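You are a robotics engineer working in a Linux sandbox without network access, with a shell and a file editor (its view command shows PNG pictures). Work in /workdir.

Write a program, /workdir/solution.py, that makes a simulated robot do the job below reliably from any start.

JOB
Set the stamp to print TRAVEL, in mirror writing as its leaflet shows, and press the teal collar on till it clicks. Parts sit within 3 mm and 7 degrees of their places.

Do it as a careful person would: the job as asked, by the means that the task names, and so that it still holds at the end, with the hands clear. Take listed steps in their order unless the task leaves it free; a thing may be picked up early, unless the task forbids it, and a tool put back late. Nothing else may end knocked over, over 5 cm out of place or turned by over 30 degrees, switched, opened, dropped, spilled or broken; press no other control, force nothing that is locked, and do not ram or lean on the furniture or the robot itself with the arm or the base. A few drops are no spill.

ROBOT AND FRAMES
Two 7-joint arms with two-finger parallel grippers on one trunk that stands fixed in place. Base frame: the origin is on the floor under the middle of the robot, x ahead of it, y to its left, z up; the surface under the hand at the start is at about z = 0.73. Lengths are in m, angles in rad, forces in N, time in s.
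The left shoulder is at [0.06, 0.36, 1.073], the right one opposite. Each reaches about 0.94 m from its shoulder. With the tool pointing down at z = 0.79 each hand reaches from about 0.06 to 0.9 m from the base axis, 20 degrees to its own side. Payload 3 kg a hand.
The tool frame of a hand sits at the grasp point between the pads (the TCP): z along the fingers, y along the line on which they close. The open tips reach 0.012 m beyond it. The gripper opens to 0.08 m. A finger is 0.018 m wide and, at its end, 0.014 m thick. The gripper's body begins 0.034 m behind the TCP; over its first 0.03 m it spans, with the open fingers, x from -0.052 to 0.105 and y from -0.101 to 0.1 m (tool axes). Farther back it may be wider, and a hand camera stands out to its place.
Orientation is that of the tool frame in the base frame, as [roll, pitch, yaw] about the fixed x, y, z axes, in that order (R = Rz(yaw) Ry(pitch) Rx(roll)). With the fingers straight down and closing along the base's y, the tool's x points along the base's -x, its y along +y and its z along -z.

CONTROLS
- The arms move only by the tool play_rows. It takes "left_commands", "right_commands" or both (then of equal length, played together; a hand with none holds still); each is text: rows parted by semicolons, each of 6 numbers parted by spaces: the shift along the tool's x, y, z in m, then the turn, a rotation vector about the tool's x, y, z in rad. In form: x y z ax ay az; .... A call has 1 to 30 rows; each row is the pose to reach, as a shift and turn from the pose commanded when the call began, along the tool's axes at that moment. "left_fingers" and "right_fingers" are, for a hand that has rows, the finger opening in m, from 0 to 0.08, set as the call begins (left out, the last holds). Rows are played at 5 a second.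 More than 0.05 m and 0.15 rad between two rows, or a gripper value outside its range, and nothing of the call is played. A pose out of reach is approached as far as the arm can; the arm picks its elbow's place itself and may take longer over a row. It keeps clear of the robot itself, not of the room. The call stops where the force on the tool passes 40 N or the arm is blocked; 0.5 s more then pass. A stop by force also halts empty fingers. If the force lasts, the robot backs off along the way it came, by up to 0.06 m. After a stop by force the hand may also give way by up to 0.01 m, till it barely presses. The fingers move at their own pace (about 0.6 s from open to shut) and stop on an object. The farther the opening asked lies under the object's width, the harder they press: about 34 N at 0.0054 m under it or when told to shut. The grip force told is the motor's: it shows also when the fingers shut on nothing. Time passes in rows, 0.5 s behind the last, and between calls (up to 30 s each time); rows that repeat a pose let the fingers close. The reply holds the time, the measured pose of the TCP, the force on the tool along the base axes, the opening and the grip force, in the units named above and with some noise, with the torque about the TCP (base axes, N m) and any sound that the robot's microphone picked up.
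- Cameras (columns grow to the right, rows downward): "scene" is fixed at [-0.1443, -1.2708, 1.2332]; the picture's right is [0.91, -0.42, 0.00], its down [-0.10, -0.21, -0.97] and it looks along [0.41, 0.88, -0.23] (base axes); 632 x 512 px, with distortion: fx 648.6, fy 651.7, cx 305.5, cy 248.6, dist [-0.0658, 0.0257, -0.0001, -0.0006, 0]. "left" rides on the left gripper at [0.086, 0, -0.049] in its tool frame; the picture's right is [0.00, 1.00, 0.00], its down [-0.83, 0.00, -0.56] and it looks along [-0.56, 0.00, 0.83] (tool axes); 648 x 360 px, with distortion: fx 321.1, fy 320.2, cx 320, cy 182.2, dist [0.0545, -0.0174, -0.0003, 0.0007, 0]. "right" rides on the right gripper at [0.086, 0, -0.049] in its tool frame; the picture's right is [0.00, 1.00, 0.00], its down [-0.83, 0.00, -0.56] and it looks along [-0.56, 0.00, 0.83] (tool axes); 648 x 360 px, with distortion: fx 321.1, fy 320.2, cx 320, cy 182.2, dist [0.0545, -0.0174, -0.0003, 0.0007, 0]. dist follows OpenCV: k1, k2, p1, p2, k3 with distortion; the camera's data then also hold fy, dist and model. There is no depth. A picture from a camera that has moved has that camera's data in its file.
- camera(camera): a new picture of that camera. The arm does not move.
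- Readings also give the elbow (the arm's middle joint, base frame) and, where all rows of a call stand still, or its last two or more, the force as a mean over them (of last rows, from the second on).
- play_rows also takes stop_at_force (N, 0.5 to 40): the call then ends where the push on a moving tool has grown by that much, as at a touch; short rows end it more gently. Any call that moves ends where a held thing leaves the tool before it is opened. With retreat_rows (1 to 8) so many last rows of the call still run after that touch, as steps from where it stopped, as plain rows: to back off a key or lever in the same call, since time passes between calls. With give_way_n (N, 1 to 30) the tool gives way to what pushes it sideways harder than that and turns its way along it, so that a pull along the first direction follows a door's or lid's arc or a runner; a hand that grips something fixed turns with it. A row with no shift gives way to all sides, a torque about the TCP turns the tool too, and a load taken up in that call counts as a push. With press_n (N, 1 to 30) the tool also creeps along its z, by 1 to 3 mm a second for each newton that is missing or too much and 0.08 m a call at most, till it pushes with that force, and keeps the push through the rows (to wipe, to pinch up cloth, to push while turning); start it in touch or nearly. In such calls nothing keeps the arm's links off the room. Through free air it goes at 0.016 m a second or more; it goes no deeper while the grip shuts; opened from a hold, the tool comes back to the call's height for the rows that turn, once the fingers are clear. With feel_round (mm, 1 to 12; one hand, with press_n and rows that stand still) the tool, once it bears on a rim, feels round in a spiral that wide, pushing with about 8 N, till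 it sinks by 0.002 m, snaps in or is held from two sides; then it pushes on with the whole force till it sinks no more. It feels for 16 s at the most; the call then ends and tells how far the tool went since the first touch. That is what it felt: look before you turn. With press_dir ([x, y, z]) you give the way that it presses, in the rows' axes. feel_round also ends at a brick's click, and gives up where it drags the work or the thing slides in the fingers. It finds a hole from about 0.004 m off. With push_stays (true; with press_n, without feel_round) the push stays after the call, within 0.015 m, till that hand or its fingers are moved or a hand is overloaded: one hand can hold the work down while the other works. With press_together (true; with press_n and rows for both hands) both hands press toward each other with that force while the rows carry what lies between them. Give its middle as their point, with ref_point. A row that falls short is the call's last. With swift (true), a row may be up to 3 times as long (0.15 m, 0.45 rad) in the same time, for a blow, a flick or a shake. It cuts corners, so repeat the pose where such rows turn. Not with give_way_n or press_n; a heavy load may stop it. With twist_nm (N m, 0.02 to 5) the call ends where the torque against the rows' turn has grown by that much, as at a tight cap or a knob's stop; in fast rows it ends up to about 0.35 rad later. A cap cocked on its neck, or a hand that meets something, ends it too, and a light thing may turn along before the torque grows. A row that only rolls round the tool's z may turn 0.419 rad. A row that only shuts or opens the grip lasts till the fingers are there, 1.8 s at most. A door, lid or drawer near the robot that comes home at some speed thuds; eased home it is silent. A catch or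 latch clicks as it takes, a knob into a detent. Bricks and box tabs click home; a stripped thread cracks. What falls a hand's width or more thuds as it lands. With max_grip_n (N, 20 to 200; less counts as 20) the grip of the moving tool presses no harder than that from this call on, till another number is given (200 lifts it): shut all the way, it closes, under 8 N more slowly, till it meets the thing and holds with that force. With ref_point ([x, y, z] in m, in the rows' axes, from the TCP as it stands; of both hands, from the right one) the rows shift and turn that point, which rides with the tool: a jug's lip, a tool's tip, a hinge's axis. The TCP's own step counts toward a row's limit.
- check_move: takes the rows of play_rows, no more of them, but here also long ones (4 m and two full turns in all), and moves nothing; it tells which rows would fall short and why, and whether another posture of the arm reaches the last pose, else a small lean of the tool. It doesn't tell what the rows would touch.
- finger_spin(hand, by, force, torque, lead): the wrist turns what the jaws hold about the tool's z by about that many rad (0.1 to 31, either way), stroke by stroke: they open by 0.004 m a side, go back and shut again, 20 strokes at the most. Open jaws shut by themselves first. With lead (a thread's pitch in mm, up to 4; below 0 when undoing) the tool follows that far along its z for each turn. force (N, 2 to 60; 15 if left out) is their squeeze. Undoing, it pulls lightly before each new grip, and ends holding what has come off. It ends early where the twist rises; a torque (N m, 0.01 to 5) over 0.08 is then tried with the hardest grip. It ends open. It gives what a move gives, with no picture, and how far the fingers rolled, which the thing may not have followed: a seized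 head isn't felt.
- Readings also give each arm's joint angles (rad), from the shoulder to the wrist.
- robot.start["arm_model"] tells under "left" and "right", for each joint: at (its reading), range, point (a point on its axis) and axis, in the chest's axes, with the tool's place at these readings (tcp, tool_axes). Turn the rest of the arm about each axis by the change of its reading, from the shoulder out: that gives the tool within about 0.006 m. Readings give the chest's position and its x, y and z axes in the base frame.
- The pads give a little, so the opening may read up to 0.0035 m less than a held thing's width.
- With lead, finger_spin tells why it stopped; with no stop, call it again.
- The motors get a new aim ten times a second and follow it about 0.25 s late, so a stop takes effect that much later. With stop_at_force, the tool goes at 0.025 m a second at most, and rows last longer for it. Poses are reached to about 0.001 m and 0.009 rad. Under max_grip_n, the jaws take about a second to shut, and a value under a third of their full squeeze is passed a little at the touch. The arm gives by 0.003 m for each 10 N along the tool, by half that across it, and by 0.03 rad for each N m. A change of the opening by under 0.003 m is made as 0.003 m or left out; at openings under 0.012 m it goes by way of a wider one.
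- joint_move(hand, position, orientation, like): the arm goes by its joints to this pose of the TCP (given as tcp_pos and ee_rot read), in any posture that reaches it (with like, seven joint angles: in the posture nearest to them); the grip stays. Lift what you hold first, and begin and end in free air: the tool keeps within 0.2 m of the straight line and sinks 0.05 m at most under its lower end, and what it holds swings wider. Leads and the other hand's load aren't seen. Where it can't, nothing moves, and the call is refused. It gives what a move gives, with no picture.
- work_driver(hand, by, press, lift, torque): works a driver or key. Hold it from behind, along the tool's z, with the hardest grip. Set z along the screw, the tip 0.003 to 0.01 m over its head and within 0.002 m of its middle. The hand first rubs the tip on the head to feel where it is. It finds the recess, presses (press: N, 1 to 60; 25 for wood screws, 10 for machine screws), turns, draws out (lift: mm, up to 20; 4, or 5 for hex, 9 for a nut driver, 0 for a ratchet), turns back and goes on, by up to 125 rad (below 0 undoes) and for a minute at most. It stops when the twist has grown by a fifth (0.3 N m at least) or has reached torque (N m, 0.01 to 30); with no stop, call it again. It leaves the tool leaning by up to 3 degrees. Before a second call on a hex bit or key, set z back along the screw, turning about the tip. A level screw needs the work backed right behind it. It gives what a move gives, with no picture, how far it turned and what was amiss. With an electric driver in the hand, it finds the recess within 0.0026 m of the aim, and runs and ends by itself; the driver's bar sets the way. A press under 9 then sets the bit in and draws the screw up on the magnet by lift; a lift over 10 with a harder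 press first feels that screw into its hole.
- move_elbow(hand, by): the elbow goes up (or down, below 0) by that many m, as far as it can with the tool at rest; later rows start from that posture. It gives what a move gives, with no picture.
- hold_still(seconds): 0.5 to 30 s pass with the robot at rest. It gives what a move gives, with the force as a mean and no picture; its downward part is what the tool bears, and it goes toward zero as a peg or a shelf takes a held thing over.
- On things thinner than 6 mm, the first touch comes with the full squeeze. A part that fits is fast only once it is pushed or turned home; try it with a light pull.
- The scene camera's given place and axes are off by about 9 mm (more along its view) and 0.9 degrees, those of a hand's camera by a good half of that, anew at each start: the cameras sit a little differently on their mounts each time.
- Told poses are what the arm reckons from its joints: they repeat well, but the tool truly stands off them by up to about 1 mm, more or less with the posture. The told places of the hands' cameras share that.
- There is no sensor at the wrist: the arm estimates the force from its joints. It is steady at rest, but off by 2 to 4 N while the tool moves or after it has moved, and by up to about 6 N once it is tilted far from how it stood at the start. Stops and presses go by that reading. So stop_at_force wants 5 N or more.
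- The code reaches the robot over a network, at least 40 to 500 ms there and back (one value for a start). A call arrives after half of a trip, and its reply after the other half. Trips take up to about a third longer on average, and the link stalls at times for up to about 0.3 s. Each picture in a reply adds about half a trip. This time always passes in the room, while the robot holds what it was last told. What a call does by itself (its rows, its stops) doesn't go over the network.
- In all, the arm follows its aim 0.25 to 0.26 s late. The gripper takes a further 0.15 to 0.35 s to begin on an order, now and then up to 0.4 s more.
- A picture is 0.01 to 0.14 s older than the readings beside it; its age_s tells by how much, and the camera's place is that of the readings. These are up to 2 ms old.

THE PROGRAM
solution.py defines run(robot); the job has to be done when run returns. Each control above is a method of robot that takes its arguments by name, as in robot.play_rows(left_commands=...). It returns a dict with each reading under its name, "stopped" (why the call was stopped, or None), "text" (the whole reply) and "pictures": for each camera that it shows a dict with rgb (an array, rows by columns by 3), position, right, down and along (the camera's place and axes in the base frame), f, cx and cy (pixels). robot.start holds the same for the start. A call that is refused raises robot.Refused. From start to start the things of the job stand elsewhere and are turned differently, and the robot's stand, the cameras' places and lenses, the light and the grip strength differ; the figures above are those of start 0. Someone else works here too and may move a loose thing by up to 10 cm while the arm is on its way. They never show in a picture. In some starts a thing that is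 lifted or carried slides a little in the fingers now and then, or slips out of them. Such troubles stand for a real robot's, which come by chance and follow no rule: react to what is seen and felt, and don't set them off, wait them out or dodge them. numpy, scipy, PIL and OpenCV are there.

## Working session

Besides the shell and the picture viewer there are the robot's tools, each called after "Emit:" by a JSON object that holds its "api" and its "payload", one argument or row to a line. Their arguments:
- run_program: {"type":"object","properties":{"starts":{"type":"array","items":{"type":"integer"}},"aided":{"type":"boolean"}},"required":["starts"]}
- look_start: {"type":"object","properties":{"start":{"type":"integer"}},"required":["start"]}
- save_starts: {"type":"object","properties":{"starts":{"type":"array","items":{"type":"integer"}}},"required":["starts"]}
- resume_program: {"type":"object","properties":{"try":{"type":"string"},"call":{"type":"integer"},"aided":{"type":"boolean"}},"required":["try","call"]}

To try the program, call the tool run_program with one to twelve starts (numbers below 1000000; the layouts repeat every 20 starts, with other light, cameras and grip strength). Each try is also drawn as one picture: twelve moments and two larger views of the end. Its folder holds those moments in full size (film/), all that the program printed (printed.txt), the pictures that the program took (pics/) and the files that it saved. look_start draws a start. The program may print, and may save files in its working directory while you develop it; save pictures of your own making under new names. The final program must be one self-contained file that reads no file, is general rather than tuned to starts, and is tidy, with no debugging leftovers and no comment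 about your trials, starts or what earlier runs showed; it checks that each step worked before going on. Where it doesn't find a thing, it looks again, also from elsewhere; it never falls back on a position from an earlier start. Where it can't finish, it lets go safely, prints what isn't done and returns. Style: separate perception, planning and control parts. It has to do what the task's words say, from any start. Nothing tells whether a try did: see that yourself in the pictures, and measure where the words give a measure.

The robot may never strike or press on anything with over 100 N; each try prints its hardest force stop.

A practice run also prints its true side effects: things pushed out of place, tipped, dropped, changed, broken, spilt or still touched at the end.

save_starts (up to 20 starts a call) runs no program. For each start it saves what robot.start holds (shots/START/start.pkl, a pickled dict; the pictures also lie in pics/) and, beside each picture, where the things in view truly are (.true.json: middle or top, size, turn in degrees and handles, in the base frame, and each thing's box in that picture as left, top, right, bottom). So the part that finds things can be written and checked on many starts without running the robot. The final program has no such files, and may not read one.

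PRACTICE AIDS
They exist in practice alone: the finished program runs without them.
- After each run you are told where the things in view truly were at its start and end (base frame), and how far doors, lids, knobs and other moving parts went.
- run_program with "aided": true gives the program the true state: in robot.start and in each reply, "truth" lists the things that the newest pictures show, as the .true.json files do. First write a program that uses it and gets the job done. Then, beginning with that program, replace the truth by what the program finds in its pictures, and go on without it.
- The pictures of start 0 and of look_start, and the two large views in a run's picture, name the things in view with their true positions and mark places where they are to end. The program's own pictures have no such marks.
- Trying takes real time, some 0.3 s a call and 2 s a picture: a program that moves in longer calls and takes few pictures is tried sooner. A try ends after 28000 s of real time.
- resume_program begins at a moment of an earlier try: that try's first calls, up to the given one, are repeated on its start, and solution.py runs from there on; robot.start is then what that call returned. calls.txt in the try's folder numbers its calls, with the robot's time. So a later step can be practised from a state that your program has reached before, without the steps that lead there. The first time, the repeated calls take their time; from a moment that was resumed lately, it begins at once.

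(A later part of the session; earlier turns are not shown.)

View /workdir/tmp/a.png

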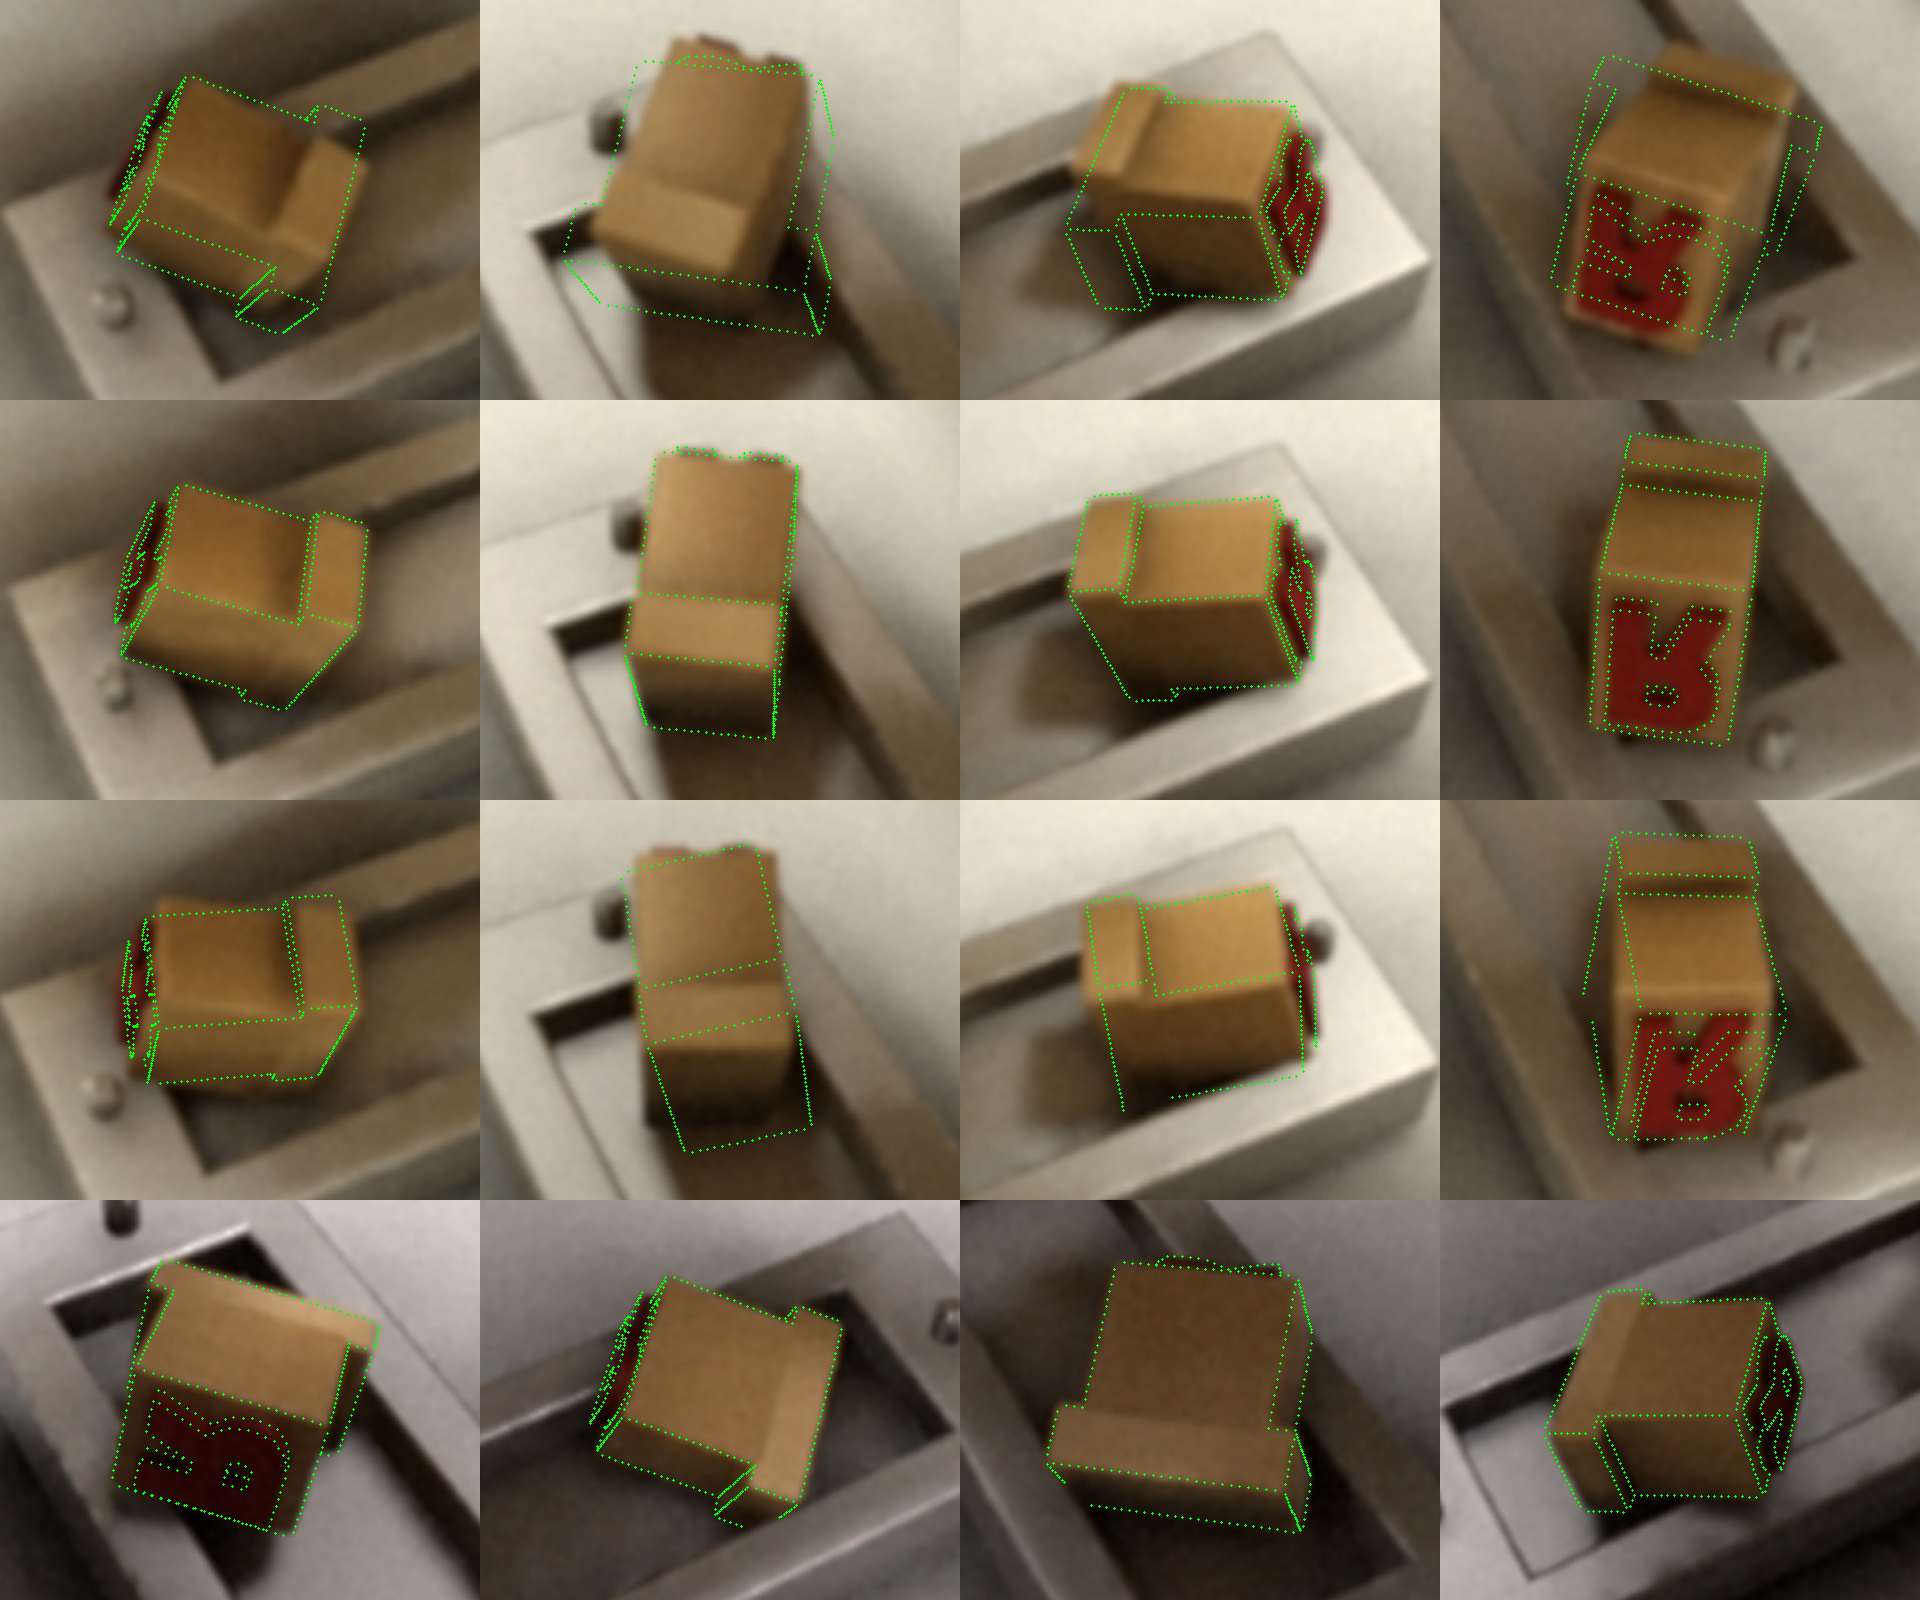

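```bash
cd /workdir && wc -l src/*.py dev/*.py && cat src/a_geom.py src/b_shapes.py src/c_view.py
```

```text
    81 src/a_geom.py
   211 src/b_shapes.py
   249 src/c_view.py
   352 src/d_find.py
   169 src/e_scene.py
   359 src/f_plan.py
   118 src/g_arm.py
    21 src/glyphs.py
   417 src/h_job.py
    99 dev/ba.py
    53 dev/base.py
    79 dev/dbg.py
    32 dev/e1.py
    45 dev/e2.py
   134 dev/e3.py
    86 dev/e4.py
    80 dev/e5.py
    41 dev/e6.py
    35 dev/glyph.py
    20 dev/inj.py
    20 dev/meas.py
    61 dev/off.py
    10 dev/t1.py
    15 dev/t10.py
    25 dev/t11.py
    36 dev/t12.py
    35 dev/t2.py
    18 dev/t3.py
    15 dev/t4.py
    26 dev/t5.py
    25 dev/t6.py
    18 dev/t7.py
    16 dev/t8.py
    19 dev/t9.py
     8 dev/trk.py
  3028 total
import functools
import itertools
import math
import re

import cv2
import numpy as np
from scipy import ndimage
from scipy.optimize import least_squares, minimize
from scipy.spatial.transform import Rotation

MM = 0.001
DEG = math.pi / 180


# ======================================================================
# Geometry
# ======================================================================

def pose(position=(0, 0, 0), rotation=None):
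    """A 4 x 4 rigid transform."""
    result = np.eye(4)
    result[:3, 3] = position
    if rotation is not None:
        result[:3, :3] = rotation
    return result


def turn(vector):
    """The transform that turns by a rotation vector."""
    return pose(rotation=Rotation.from_rotvec(np.array(vector, float)).as_matrix())


def upright(x, y, z, yaw):
    return pose((x, y, z)) @ turn((0, 0, yaw))


def from_twist(twist):
    return pose(twist[:3]) @ turn(twist[3:])


def to_twist(transform):
    return np.r_[transform[:3, 3], Rotation.from_matrix(transform[:3, :3]).as_rotvec()]


def inverse(transform):
    back = transform[:3, :3].T
    return pose(-back @ transform[:3, 3], back)


def carry(transform, points):
    return np.asarray(points, float) @ transform[:3, :3].T + transform[:3, 3]


def yaw_of(transform):
    return math.atan2(transform[1, 0], transform[0, 0])


def wrap(angle, period=2 * math.pi):
    return (angle + period / 2) % period - period / 2


def unit(vectors):
    return vectors / np.maximum(np.linalg.norm(vectors, axis=-1, keepdims=True), 1e-12)


def apart(first, second):
    """The level distance between two poses."""
    return float(np.linalg.norm(first[:2, 3] - second[:2, 3]))


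def raised(transform, height):
    return pose((0, 0, height)) @ transform


def levelled(transform, height):
    return upright(*transform[:2, 3], height, yaw_of(transform))


def angle_between(first, second):
    return float(np.linalg.norm(to_twist(inverse(first) @ second)[3:]))


# ======================================================================
# What the parts look like (figures in mm)
# ======================================================================

NOTHING, METAL, WOOD, RED, TEAL, FINGER = range(6)

WORD = "TRAVEL"
TABLE_Z = 0.73

HOLDER_SIZE = (135.2, 47.3, 19.7)
SOLE_HEIGHT = 2.0
POCKET_SIZE = (102.3, 29.4, 8.0)
PIN_X, PIN_RADIUS, PIN_TOP = 60.0, 2.5, 27.0
COLLAR_SIZE = (135.9, 45.8, 8.3)
WINDOW_SIZE = (103.3, 24.0)
HOLE_RADIUS = 3.2
FOOT_DEPTH, FOOT_HEIGHT = 27.6, 7.0
BODY_DEPTH, BODY_HEIGHT = 21.6, 25.5
BLOCK_HEIGHT = 27.8
SIDE_BEVEL = 0.35
BLOCK_WIDTH = {"T": 16.5, "R": 16.0, "A": 17.7, "V": 17.4, "E": 14.9, "L": 14.7, "O": 17.6, "S": 15.6}

LEAFLET_SIZE, LEAFLET_LEAN = (420.0, 306.0), 30 * DEG

# The leaflet's teal drawings: corners to the right of and up from the middle of its lower edge.
LEAFLET_DRAWINGS = (((-191, 91), (-107, 80), (-111, 56), (-195, 67)),
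                    ((-86, 109), (42, 92), (35, 54), (-92, 71)),
                    ((58, 93), (193, 92), (193, 47), (57, 48)))

#GLYPHS

GLYPH_CELL, GLYPH_SPAN = 0.1, 16.0


def draw_glyph(outlines):
    """The letter as a square mask that reaches GLYPH_SPAN to each side."""
    size = int(round(2 * GLYPH_SPAN / GLYPH_CELL)) + 1
    mask = np.zeros((size, size), np.uint8)
    corners = [np.round((np.reshape(line, (-1, 2)) + GLYPH_SPAN) / GLYPH_CELL).astype(np.int32)
               for line in outlines]
    cv2.fillPoly(mask, corners, 1)
    return mask


def along_outline(corners, height, spacing):
    """Points and directions spread along a closed level outline."""
    corners = np.reshape(corners, (-1, 2))
    sides = np.roll(corners, -1, axis=0) - corners
    lengths = np.linalg.norm(sides, axis=1)
    starts = np.cumsum(lengths) - lengths
    places = np.arange(spacing / 2, lengths.sum(), spacing)
    side = np.searchsorted(starts, places) - 1
    directions = unit(sides)[side]
    points = corners[side] + directions * (places - starts[side])[:, None]
    return np.c_[points, np.full(len(points), height)], np.c_[directions, np.zeros(len(points))]


def circle(x, radius):
    angles = np.linspace(0, 2 * math.pi, 24, endpoint=False)
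    return np.c_[x + radius * np.cos(angles), radius * np.sin(angles)]


class Shape:
    """A solid made of boxes (x0, x1, y0, y1, z0, z1), with points along its edges."""

    def __init__(self, material, boxes, spacing=None, studs=(), lines=(), glyph=None):
        self.material = material
        boxes = np.array(boxes, float).reshape(-1, 3, 2)
        solids = np.concatenate([boxes, np.array(studs, float).reshape(-1, 3, 2)]) * MM
        self.low, self.high = solids[:, :, 0], solids[:, :, 1]
        self.middle = (self.low.min(0) + self.high.max(0)) / 2
        self.corners = np.array([corner for solid in solids for corner in itertools.product(*solid)])
        if glyph:
            face = np.reshape(glyph[0], (-1, 2))
            self.corners = np.r_[self.corners, np.c_[face, np.full(len(face), BLOCK_HEIGHT)] * MM]
        self.radius = np.linalg.norm(self.high.max(0) - self.middle) + 2 * MM
        self.glyph = None if glyph is None else draw_glyph(glyph)
        if spacing:
            edges = [self._box_edges(boxes, spacing), *lines]
            for outline, height in itertools.product(glyph or (), (BODY_HEIGHT, BLOCK_HEIGHT)):
                edges.append(along_outline(outline, height, spacing))
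            self.points = np.concatenate([points for points, _ in edges]) * MM
            self.directions = np.concatenate([directions for _, directions in edges])

    @staticmethod
    def _box_edges(boxes, spacing):
        """Points on those edges of the boxes that are also edges of their union."""
        found = {}
        for box, axis in itertools.product(boxes, range(3)):
            across = [other for other in range(3) if other != axis]
            count = max(1, int((box[axis, 1] - box[axis, 0]) / spacing))
            for place, corner in itertools.product(np.linspace(*box[axis], count + 2)[1:-1],
                                                   itertools.product(*box[across])):
                point = np.zeros(3)
                point[axis], point[across] = place, corner
                probes = np.tile(point, (4, 1))
                probes[:, across] += 0.05 * np.array([(1, 1), (1, -1), (-1, 1), (-1, -1)])
                inside = ((probes[:, None] > boxes[:, :, 0]) & (probes[:, None] < boxes[:, :, 1])).all(2).any(1)
                if inside.sum() % 2:
                    found[tuple(point.round(2))] = np.eye(3)[axis]
        return np.array(list(found)), np.array(list(found.values()))

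    def gaps(self, points):
        """How far points (in the shape's frame) are from it."""
        gaps = np.maximum(self.low - points[:, None], points[:, None] - self.high)
        return np.linalg.norm(np.maximum(gaps, 0), axis=2).min(1)

    def cast(self, origin, rays):
        """How far rays (in the shape's frame) go till they meet it, and what they meet."""
        rays = np.where(np.abs(rays) < 1e-9, 1e-9, rays)
        first = (self.low - origin) / rays[:, None]
        second = (self.high - origin) / rays[:, None]
        enter, leave = np.minimum(first, second).max(2), np.maximum(first, second).min(2)
        distance = np.where((enter < leave) & (enter > 0), enter, np.inf).min(1)
        material = np.full(len(rays), self.material)
        if self.glyph is not None:
            for height in np.linspace(BODY_HEIGHT, BLOCK_HEIGHT, 6) * MM:
                reach = (height - origin[2]) / rays[:, 2]
                cells = ((origin[:2] + rays[:, :2] * reach[:, None]) / MM + GLYPH_SPAN) / GLYPH_CELL
                cells = np.clip(np.round(cells), 0, len(self.glyph) - 1).astype(int)
                hit = (self.glyph[cells[:, 1], cells[:, 0]] > 0) & (reach > 0) & (reach < distance + 1e-6)
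                distance[hit], material[hit] = reach[hit], RED
        return distance, material


def frame_boxes(outer, inner, bottom, top):
    x, y, inner_x, inner_y = outer[0] / 2, outer[1] / 2, inner[0] / 2, inner[1] / 2
    return [(-x, x, inner_y, y, bottom, top), (-x, x, -y, -inner_y, bottom, top),
            (inner_x, x, -inner_y, inner_y, bottom, top), (-x, -inner_x, -inner_y, inner_y, bottom, top)]


def centred_box(length, depth, bottom, top, x=0.0):
    return (x - length / 2, x + length / 2, -depth / 2, depth / 2, bottom, top)


def block_shape(letter):
    width = BLOCK_WIDTH[letter]
    boxes = [centred_box(width, FOOT_DEPTH, 0, FOOT_HEIGHT), centred_box(width, BODY_DEPTH, FOOT_HEIGHT, BODY_HEIGHT)]
    return Shape(WOOD, boxes, spacing=1.0, glyph=GLYPHS[letter])


@functools.lru_cache(maxsize=64)
def fingers_shape(opening):
    """The fingers in the tool's frame, a little larger than they are."""
    gap = opening / MM / 2 - 0.5
    boxes = [(-9.5, 9.5, gap, gap + 18, -11, 12.5), (-12, 12, gap + 4, gap + 55, -40, -2)]
    return Shape(FINGER, boxes + [(x0, x1, -y1, -y0, z0, z1) for x0, x1, y0, y1, z0, z1 in boxes])


POCKET_FLOOR = HOLDER_SIZE[2] - POCKET_SIZE[2]
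HOLDER = Shape(METAL, frame_boxes(HOLDER_SIZE, POCKET_SIZE, SOLE_HEIGHT, HOLDER_SIZE[2])
               + [centred_box(*POCKET_SIZE[:2], SOLE_HEIGHT, POCKET_FLOOR)], spacing=2.0,
               studs=[centred_box(2 * PIN_RADIUS, 2 * PIN_RADIUS, HOLDER_SIZE[2], PIN_TOP, x)
                      for x in (-PIN_X, PIN_X)])
COLLAR = Shape(TEAL, frame_boxes(COLLAR_SIZE, WINDOW_SIZE, 0, COLLAR_SIZE[2]), spacing=1.5,
               lines=[along_outline(circle(x, HOLE_RADIUS), COLLAR_SIZE[2], 1.0) for x in (-PIN_X, PIN_X)])
BLOCKS = {letter: block_shape(letter) for letter in BLOCK_WIDTH}
SHAPES = {**BLOCKS, "holder": HOLDER, "collar": COLLAR}


def slot_places():
    """Where along the holder each block belongs: packed from the first letter's end, the last one midway in what is left."""
    places, face = {}, POCKET_SIZE[0] / 2
    for letter in WORD:
        width = BLOCK_WIDTH[letter] + SIDE_BEVEL
        places[letter] = face - width / 2
        face -= width
    places[WORD[-1]] -= (face + POCKET_SIZE[0] / 2) / 2
    return places


SLOT_X = slot_places()
SEATS = {letter: pose((x * MM, 0, POCKET_FLOOR * MM)) for letter, x in SLOT_X.items()}
SEATS["collar"] = pose((0, 0, HOLDER_SIZE[2] * MM))

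ON_TABLE = np.array([5 * MM, 5 * MM, 0.3 * MM, 0.002, 0.002, 0.2])
ANYHOW = np.array([3 * MM, 3 * MM, 3 * MM, 0.1, 0.1, 0.1])
IN_HAND = np.array([1.5 * MM, 0.2 * MM, 1.5 * MM, 0.005, 0.08, 0.005])
SEATED = np.array([1.5 * MM, 0.5 * MM, 0.5 * MM, 0.002, 0.002, 0.01])
NEARLY_KNOWN = np.array([0.5 * MM, 0.5 * MM, 0.3 * MM, 0.002, 0.002, 0.01])


class Body:
    """A shape at a pose in the base frame; `play` is how far off that may be, along and about its axes."""

    def __init__(self, name, shape, place, play=ON_TABLE):
        self.name, self.shape, self.pose, self.play = name, shape, place, play

    @property
    def middle(self):
        return carry(self.pose, self.shape.middle)

    @property
    def outline(self):
        return carry(self.pose, np.concatenate([self.shape.points[::3], self.shape.corners]))

    @property
    def lowest(self):
        """The height of its lowest corner over the table."""
        return float(carry(self.pose, self.shape.corners)[:, 2].min()) - TABLE_Z

    def moved(self, place, play=ON_TABLE):
        return Body(self.name, self.shape, place, play)

    def gaps(self, points):
        return self.shape.gaps(carry(inverse(self.pose), points))

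    def distance(self, points):
        return float(self.gaps(points).min())


# ======================================================================
# Perception: pictures, and fitting shapes to their edges
# ======================================================================

class Eye:
    """A hand camera; `correction` leads from its told pose to its true one."""

    def __init__(self):
        self.correction = np.eye(4)


def camera_pose(picture):
    axes = np.column_stack([picture["right"], picture["down"], picture["along"]])
    return pose(picture["position"], Rotation.from_matrix(axes).as_matrix())


def sample(image, pixels):
    """Bilinear samples of an image at a grid of (column, row) places."""
    pixels = np.asarray(pixels, np.float32)
    return cv2.remap(image, pixels[..., 0], pixels[..., 1], cv2.INTER_LINEAR, borderMode=cv2.BORDER_REPLICATE)


def tint(colours, material):
    """How strongly colours lean toward that of a material, whatever their brightness."""
    red, green, blue = np.moveaxis(np.log(colours + 6.0), -1, 0)
    if material == RED:
        return red - green
    if material == WOOD:
        return red - blue
    return green - red


class View:
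    """One picture of a hand camera, with the tool's pose and opening as it was taken."""

    def __init__(self, picture, eye, tool, opening):
        self.eye, self.tool, self.told = eye, tool, camera_pose(picture)
        self.fingers = Body("fingers", fingers_shape(opening), tool)
        self.focal = np.array([picture["f"], picture.get("fy", picture["f"])], float)
        self.centre = np.array([picture["cx"], picture["cy"]], float)
        self.distortion = np.array(picture.get("dist", np.zeros(5)), float)
        self.colours = cv2.GaussianBlur(np.asarray(picture["rgb"], np.float32), (0, 0), 0.6)
        self.size = np.array(self.colours.shape[1::-1])
        red, green, blue = np.moveaxis(np.log(self.colours + 10), -1, 0)
        self.redness, self.woodiness, self.tealness = red - 2 * green + blue, red - blue, green - red

    @property
    def pose(self):
        return self.told @ self.eye.correction

    @property
    def origin(self):
        return self.pose[:3, 3]

    def project(self, points):
        """Pixels of base-frame points; those far out of view come out as (-1000, -1000)."""
        local = carry(inverse(self.pose), points)
        depth = np.maximum(local[..., 2], 1e-6)
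        x, y = local[..., 0] / depth, local[..., 1] / depth
        wide = x * x + y * y > 2.2
        x, y = np.where(wide, 0, x), np.where(wide, 0, y)
        k1, k2, p1, p2, k3 = self.distortion
        r2 = x * x + y * y
        radial = 1 + r2 * (k1 + r2 * (k2 + r2 * k3))
        bent = np.stack([x * radial + 2 * p1 * x * y + p2 * (r2 + 2 * x * x),
                         y * radial + p1 * (r2 + 2 * y * y) + 2 * p2 * x * y], axis=-1)
        return np.where(wide[..., None], -1000.0, bent * self.focal + self.centre)

    def rays(self, pixels):
        """Unit base-frame directions through pixels."""
        matrix = np.array([[self.focal[0], 0, self.centre[0]], [0, self.focal[1], self.centre[1]], [0, 0, 1]])
        flat = cv2.undistortPoints(np.array(pixels, float).reshape(-1, 1, 2), matrix, self.distortion)[:, 0]
        return unit(np.c_[flat, np.ones(len(flat))]) @ self.pose[:3, :3].T

    def on_level(self, pixels, height):
        """Where the rays through pixels meet a level plane."""
        rays = self.rays(pixels)
        return self.origin + rays * ((height - self.origin[2]) / np.minimum(rays[:, 2], -1e-3))[:, None]

    def within(self, pixels, margin=2.0):
        return ((pixels >= margin) & (pixels <= self.size - 1 - margin)).all(-1)

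    def cast(self, rays, bodies):
        """The distance and the material of what rays meet first among bodies and the fingers."""
        nearest, material = np.full(len(rays), np.inf), np.full(len(rays), NOTHING)
        origin = self.origin
        for body in [*bodies, self.fingers]:
            toward = body.middle - origin
            near = np.flatnonzero(toward @ toward - (rays @ toward) ** 2 < body.shape.radius ** 2)
            if len(near):
                distance, met = body.shape.cast(carry(inverse(body.pose), origin), rays[near] @ body.pose[:3, :3])
                closer = distance < nearest[near]
                nearest[near[closer]], material[near[closer]] = distance[closer], met[closer]
        return nearest, material

    def shows(self, points, bodies=(), margin=2.0):
        """Which points lie in the picture with none of the bodies and no finger before them."""
        shown = self.within(self.project(points), margin)
        toward = points[shown] - self.origin
        shown[shown] = self.cast(unit(toward), bodies)[0] > np.linalg.norm(toward, axis=-1)
        return shown


class Matches:
    """The visible edge points of one body in one view, and where the picture has those edges."""

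    STEP = 0.5

    def __init__(self, view, body, others, reach):
        """Edges are sought up to `reach` (m) from where the body's pose puts them."""
        self.view, self.body = view, body
        self.weights = np.zeros(0)
        points = carry(body.pose, body.shape.points)
        pixels = view.project(points)
        ahead = view.project(points + MM * body.shape.directions @ body.pose[:3, :3].T) - pixels
        distance = np.linalg.norm(points - view.origin, axis=1)
        scale = view.focal[0] * MM / distance
        index = np.flatnonzero(view.within(pixels, 4) & (np.linalg.norm(ahead, axis=1) > 0.25 * scale))
        if len(index) < 8:
            return
        tangents = unit(ahead[index])
        normals = np.c_[-tangents[:, 1], tangents[:, 0]]
        usable, contrast, sign = self._sides(pixels[index], normals, distance[index], [body, *others])
        if usable.sum() < 8:
            return
        index = index[usable]
        self.local, self.normals, self.contrast = body.shape.points[index], normals[usable], contrast[usable]
        self.crosswise = np.abs(body.shape.directions[index, 1]) > 0.9
        self.tolerance = np.maximum(1.0, 0.5 * scale[index])
        span = float(np.clip(reach / MM * np.median(scale[index]), 1.5, 24))
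        offsets, self.weights = self._search(pixels[index], tangents[usable], sign[usable], span)
        self.found = pixels[index] + self.normals * offsets[:, None]

    def _sides(self, pixels, normals, distance, bodies):
        """Which points show as an edge, the material that tells it, and on which side that lies."""
        steps = np.array([-1.5, -0.3, 0.3, 1.5])
        probes = pixels[:, None] + steps[None, :, None] * normals[:, None]
        met, material = (part.reshape(-1, 4) for part in self.view.cast(self.view.rays(probes), bodies))
        own = self.body.shape.material
        clear = met[:, 1:3].max(1) > distance - 0.6 * MM
        clear &= met[:, 1:3].min(1) > distance - 2.5 * MM
        clear &= (material != FINGER).all(1)
        contrast, sign = np.full(len(pixels), NOTHING), np.zeros(len(pixels))
        if own != METAL:
            covers = {WOOD: (material == WOOD) | (material == RED), RED: material == RED, TEAL: material == TEAL}
            for kind in (TEAL,) if own == TEAL else (WOOD, RED):
                for side, pattern in ((1, (True, True, False, False)), (-1, (False, False, True, True))):
                    fits = (covers[kind] == pattern).all(1)
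                    contrast[fits], sign[fits] = kind, side
        crease = np.isin(material, (NOTHING, own)).all(1) if own == METAL else (material == TEAL).all(1) & (own == TEAL)
        return clear & (crease | (contrast != NOTHING)), contrast, sign

    def _search(self, pixels, tangents, sign, span):
        """The offset of the likeliest edge across each point, and how plain it is (0 to 1)."""
        pad = 4
        count = int(math.ceil(span / self.STEP)) + 1
        offsets = np.arange(-count - pad, count + pad + 1) * self.STEP
        line = pixels[:, None] + offsets[None, :, None] * self.normals[:, None]
        width = (-2, -1, 0, 1, 2) if self.body.shape.material == METAL else (-0.7, 0, 0.7)
        colours = np.mean([sample(self.view.colours, line + shift * tangents[:, None]) for shift in width], axis=0)
        before, after = colours[:, :-2 * pad], colours[:, 2 * pad:]
        slope = np.linalg.norm(colours[:, pad + 1:1 - pad] - colours[:, pad - 1:-1 - pad], axis=2)
        plain = np.minimum(slope / (np.linalg.norm(before + after, axis=2) / 2 + 30) / 0.06, 1.5)
        for kind in (WOOD, RED, TEAL):
            rows = self.contrast == kind
            change = (tint(before[rows], kind) - tint(after[rows], kind)) * sign[rows, None]
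            plain[rows] *= np.clip((change - 0.08) / 0.25, 0, 1.3)
        offsets = offsets[pad:-pad]
        peak = np.zeros(slope.shape, bool)
        peak[:, 1:-1] = (slope[:, 1:-1] >= slope[:, :-2]) & (slope[:, 1:-1] > slope[:, 2:])
        merit = peak * plain * slope ** 0.3 * np.exp(-0.5 * (offsets / span) ** 2)
        rows, best = np.arange(len(pixels)), np.clip(merit.argmax(1), 1, len(offsets) - 2)
        left, mid, right = (slope[rows, best + shift] for shift in (-1, 0, 1))
        fine = np.clip(0.5 * (left - right) / np.minimum(left - 2 * mid + right, -1e-6), -0.5, 0.5)
        weights = np.clip((plain[rows, best] - 0.15) / 0.6, 0, 1) * peak[rows, best]
        return offsets[best] + fine * self.STEP, weights

    def misses(self):
        """How far (pixels) the model's edges lie from those found."""
        return np.sum((self.view.project(carry(self.body.pose, self.local)) - self.found) * self.normals, axis=1)

    def slopes(self):
        """How the misses change with a twist of the body and with one of the camera."""
        points = carry(self.body.pose, self.local)
        pixels = self.view.project(points)
        gradient = np.stack([np.sum((self.view.project(points + step) - pixels) * self.normals, axis=1)
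                             for step in 1e-5 * np.eye(3)], axis=1) / 1e-5
        on_body, on_camera = gradient @ self.body.pose[:3, :3], gradient @ self.view.pose[:3, :3]
        seen = carry(inverse(self.view.pose), points)
        return np.c_[on_body, np.cross(self.local, on_body)], -np.c_[on_camera, np.cross(seen, on_camera)]

    def agreement(self):
        agrees = (self.weights > 0.3) & (np.abs(self.misses()) < self.tolerance)
        kinds = (agrees, agrees[self.crosswise], agrees[self.contrast == RED])
        return Agreement([(kind.sum(), len(kind)) for kind in kinds])


class Agreement:
    """How many edge points are in sight, and the share of them that the pictures bear out.

    `ends` is that share for the edges that run along a body's y and so fix its place along x,
    `letter` that for the outline of a block's letter.
    """

    def __init__(self, tally=((0, 0),) * 3):
        self.tally = np.array(tally)
        self.count = int(self.tally[0, 1])
        self.share, self.ends, self.letter = self.tally[:, 0] / np.maximum(self.tally[:, 1], 20)
        self.merit = self.share * self.ends

    def __add__(self, other):
        return Agreement(self.tally + other.tally)


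MOUNT_PLAY = np.array([5 * MM] * 3 + [0.5 * DEG] * 3)
ALIGNED_PLAY = np.array([1 * MM] * 3 + [0.0003] * 3)


def fit(bodies, views, others=(), reaches=(3, 1.5, 0.8, 0.6), eye=None):
    """Move bodies (and, if given, the eye's correction) till their edges lie on those in the views.

    Returns an Agreement for each body.
    """
    firsts, mount = [body.pose for body in bodies], eye and eye.correction
    count = 6 * len(bodies) + 6
    groups = []
    for reach in reaches:
        groups = [(number, Matches(view, body, [other for other in (*bodies, *others) if other is not body], reach * MM))
                  for view in views for number, body in enumerate(bodies)]
        groups = [(number, matches) for number, matches in groups if len(matches.weights)]
        for tolerance in (max(0.6, 1.5 * reach), max(0.6, reach), 0.6):
            stiffness = np.concatenate([body.play for body in bodies] + [ALIGNED_PLAY if eye else np.full(6, 1e-9)]) ** -2
            drift = [to_twist(inverse(first) @ body.pose) for first, body in zip(firsts, bodies)]
            drift = np.concatenate(drift + [to_twist(inverse(mount) @ eye.correction) if eye else np.zeros(6)])
            normal, pull = np.diag(stiffness), -stiffness * drift
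            for number, matches in groups:
                misses, slopes = matches.misses(), np.hstack(matches.slopes())
                weights = matches.weights / (1 + (misses / tolerance) ** 2) * 0.5
                slots = np.r_[6 * number:6 * number + 6, count - 6:count]
                normal[np.ix_(slots, slots)] += slopes.T @ (slopes * weights[:, None])
                pull[slots] -= slopes.T @ (weights * misses)
            step = np.linalg.solve(normal, pull)
            for number, body in enumerate(bodies):
                body.pose = body.pose @ from_twist(step[6 * number:6 * number + 6])
            if eye:
                eye.correction = eye.correction @ from_twist(step[-6:])
    return [sum((matches.agreement() for _, matches in groups if matches.body is body), Agreement()) for body in bodies]
```

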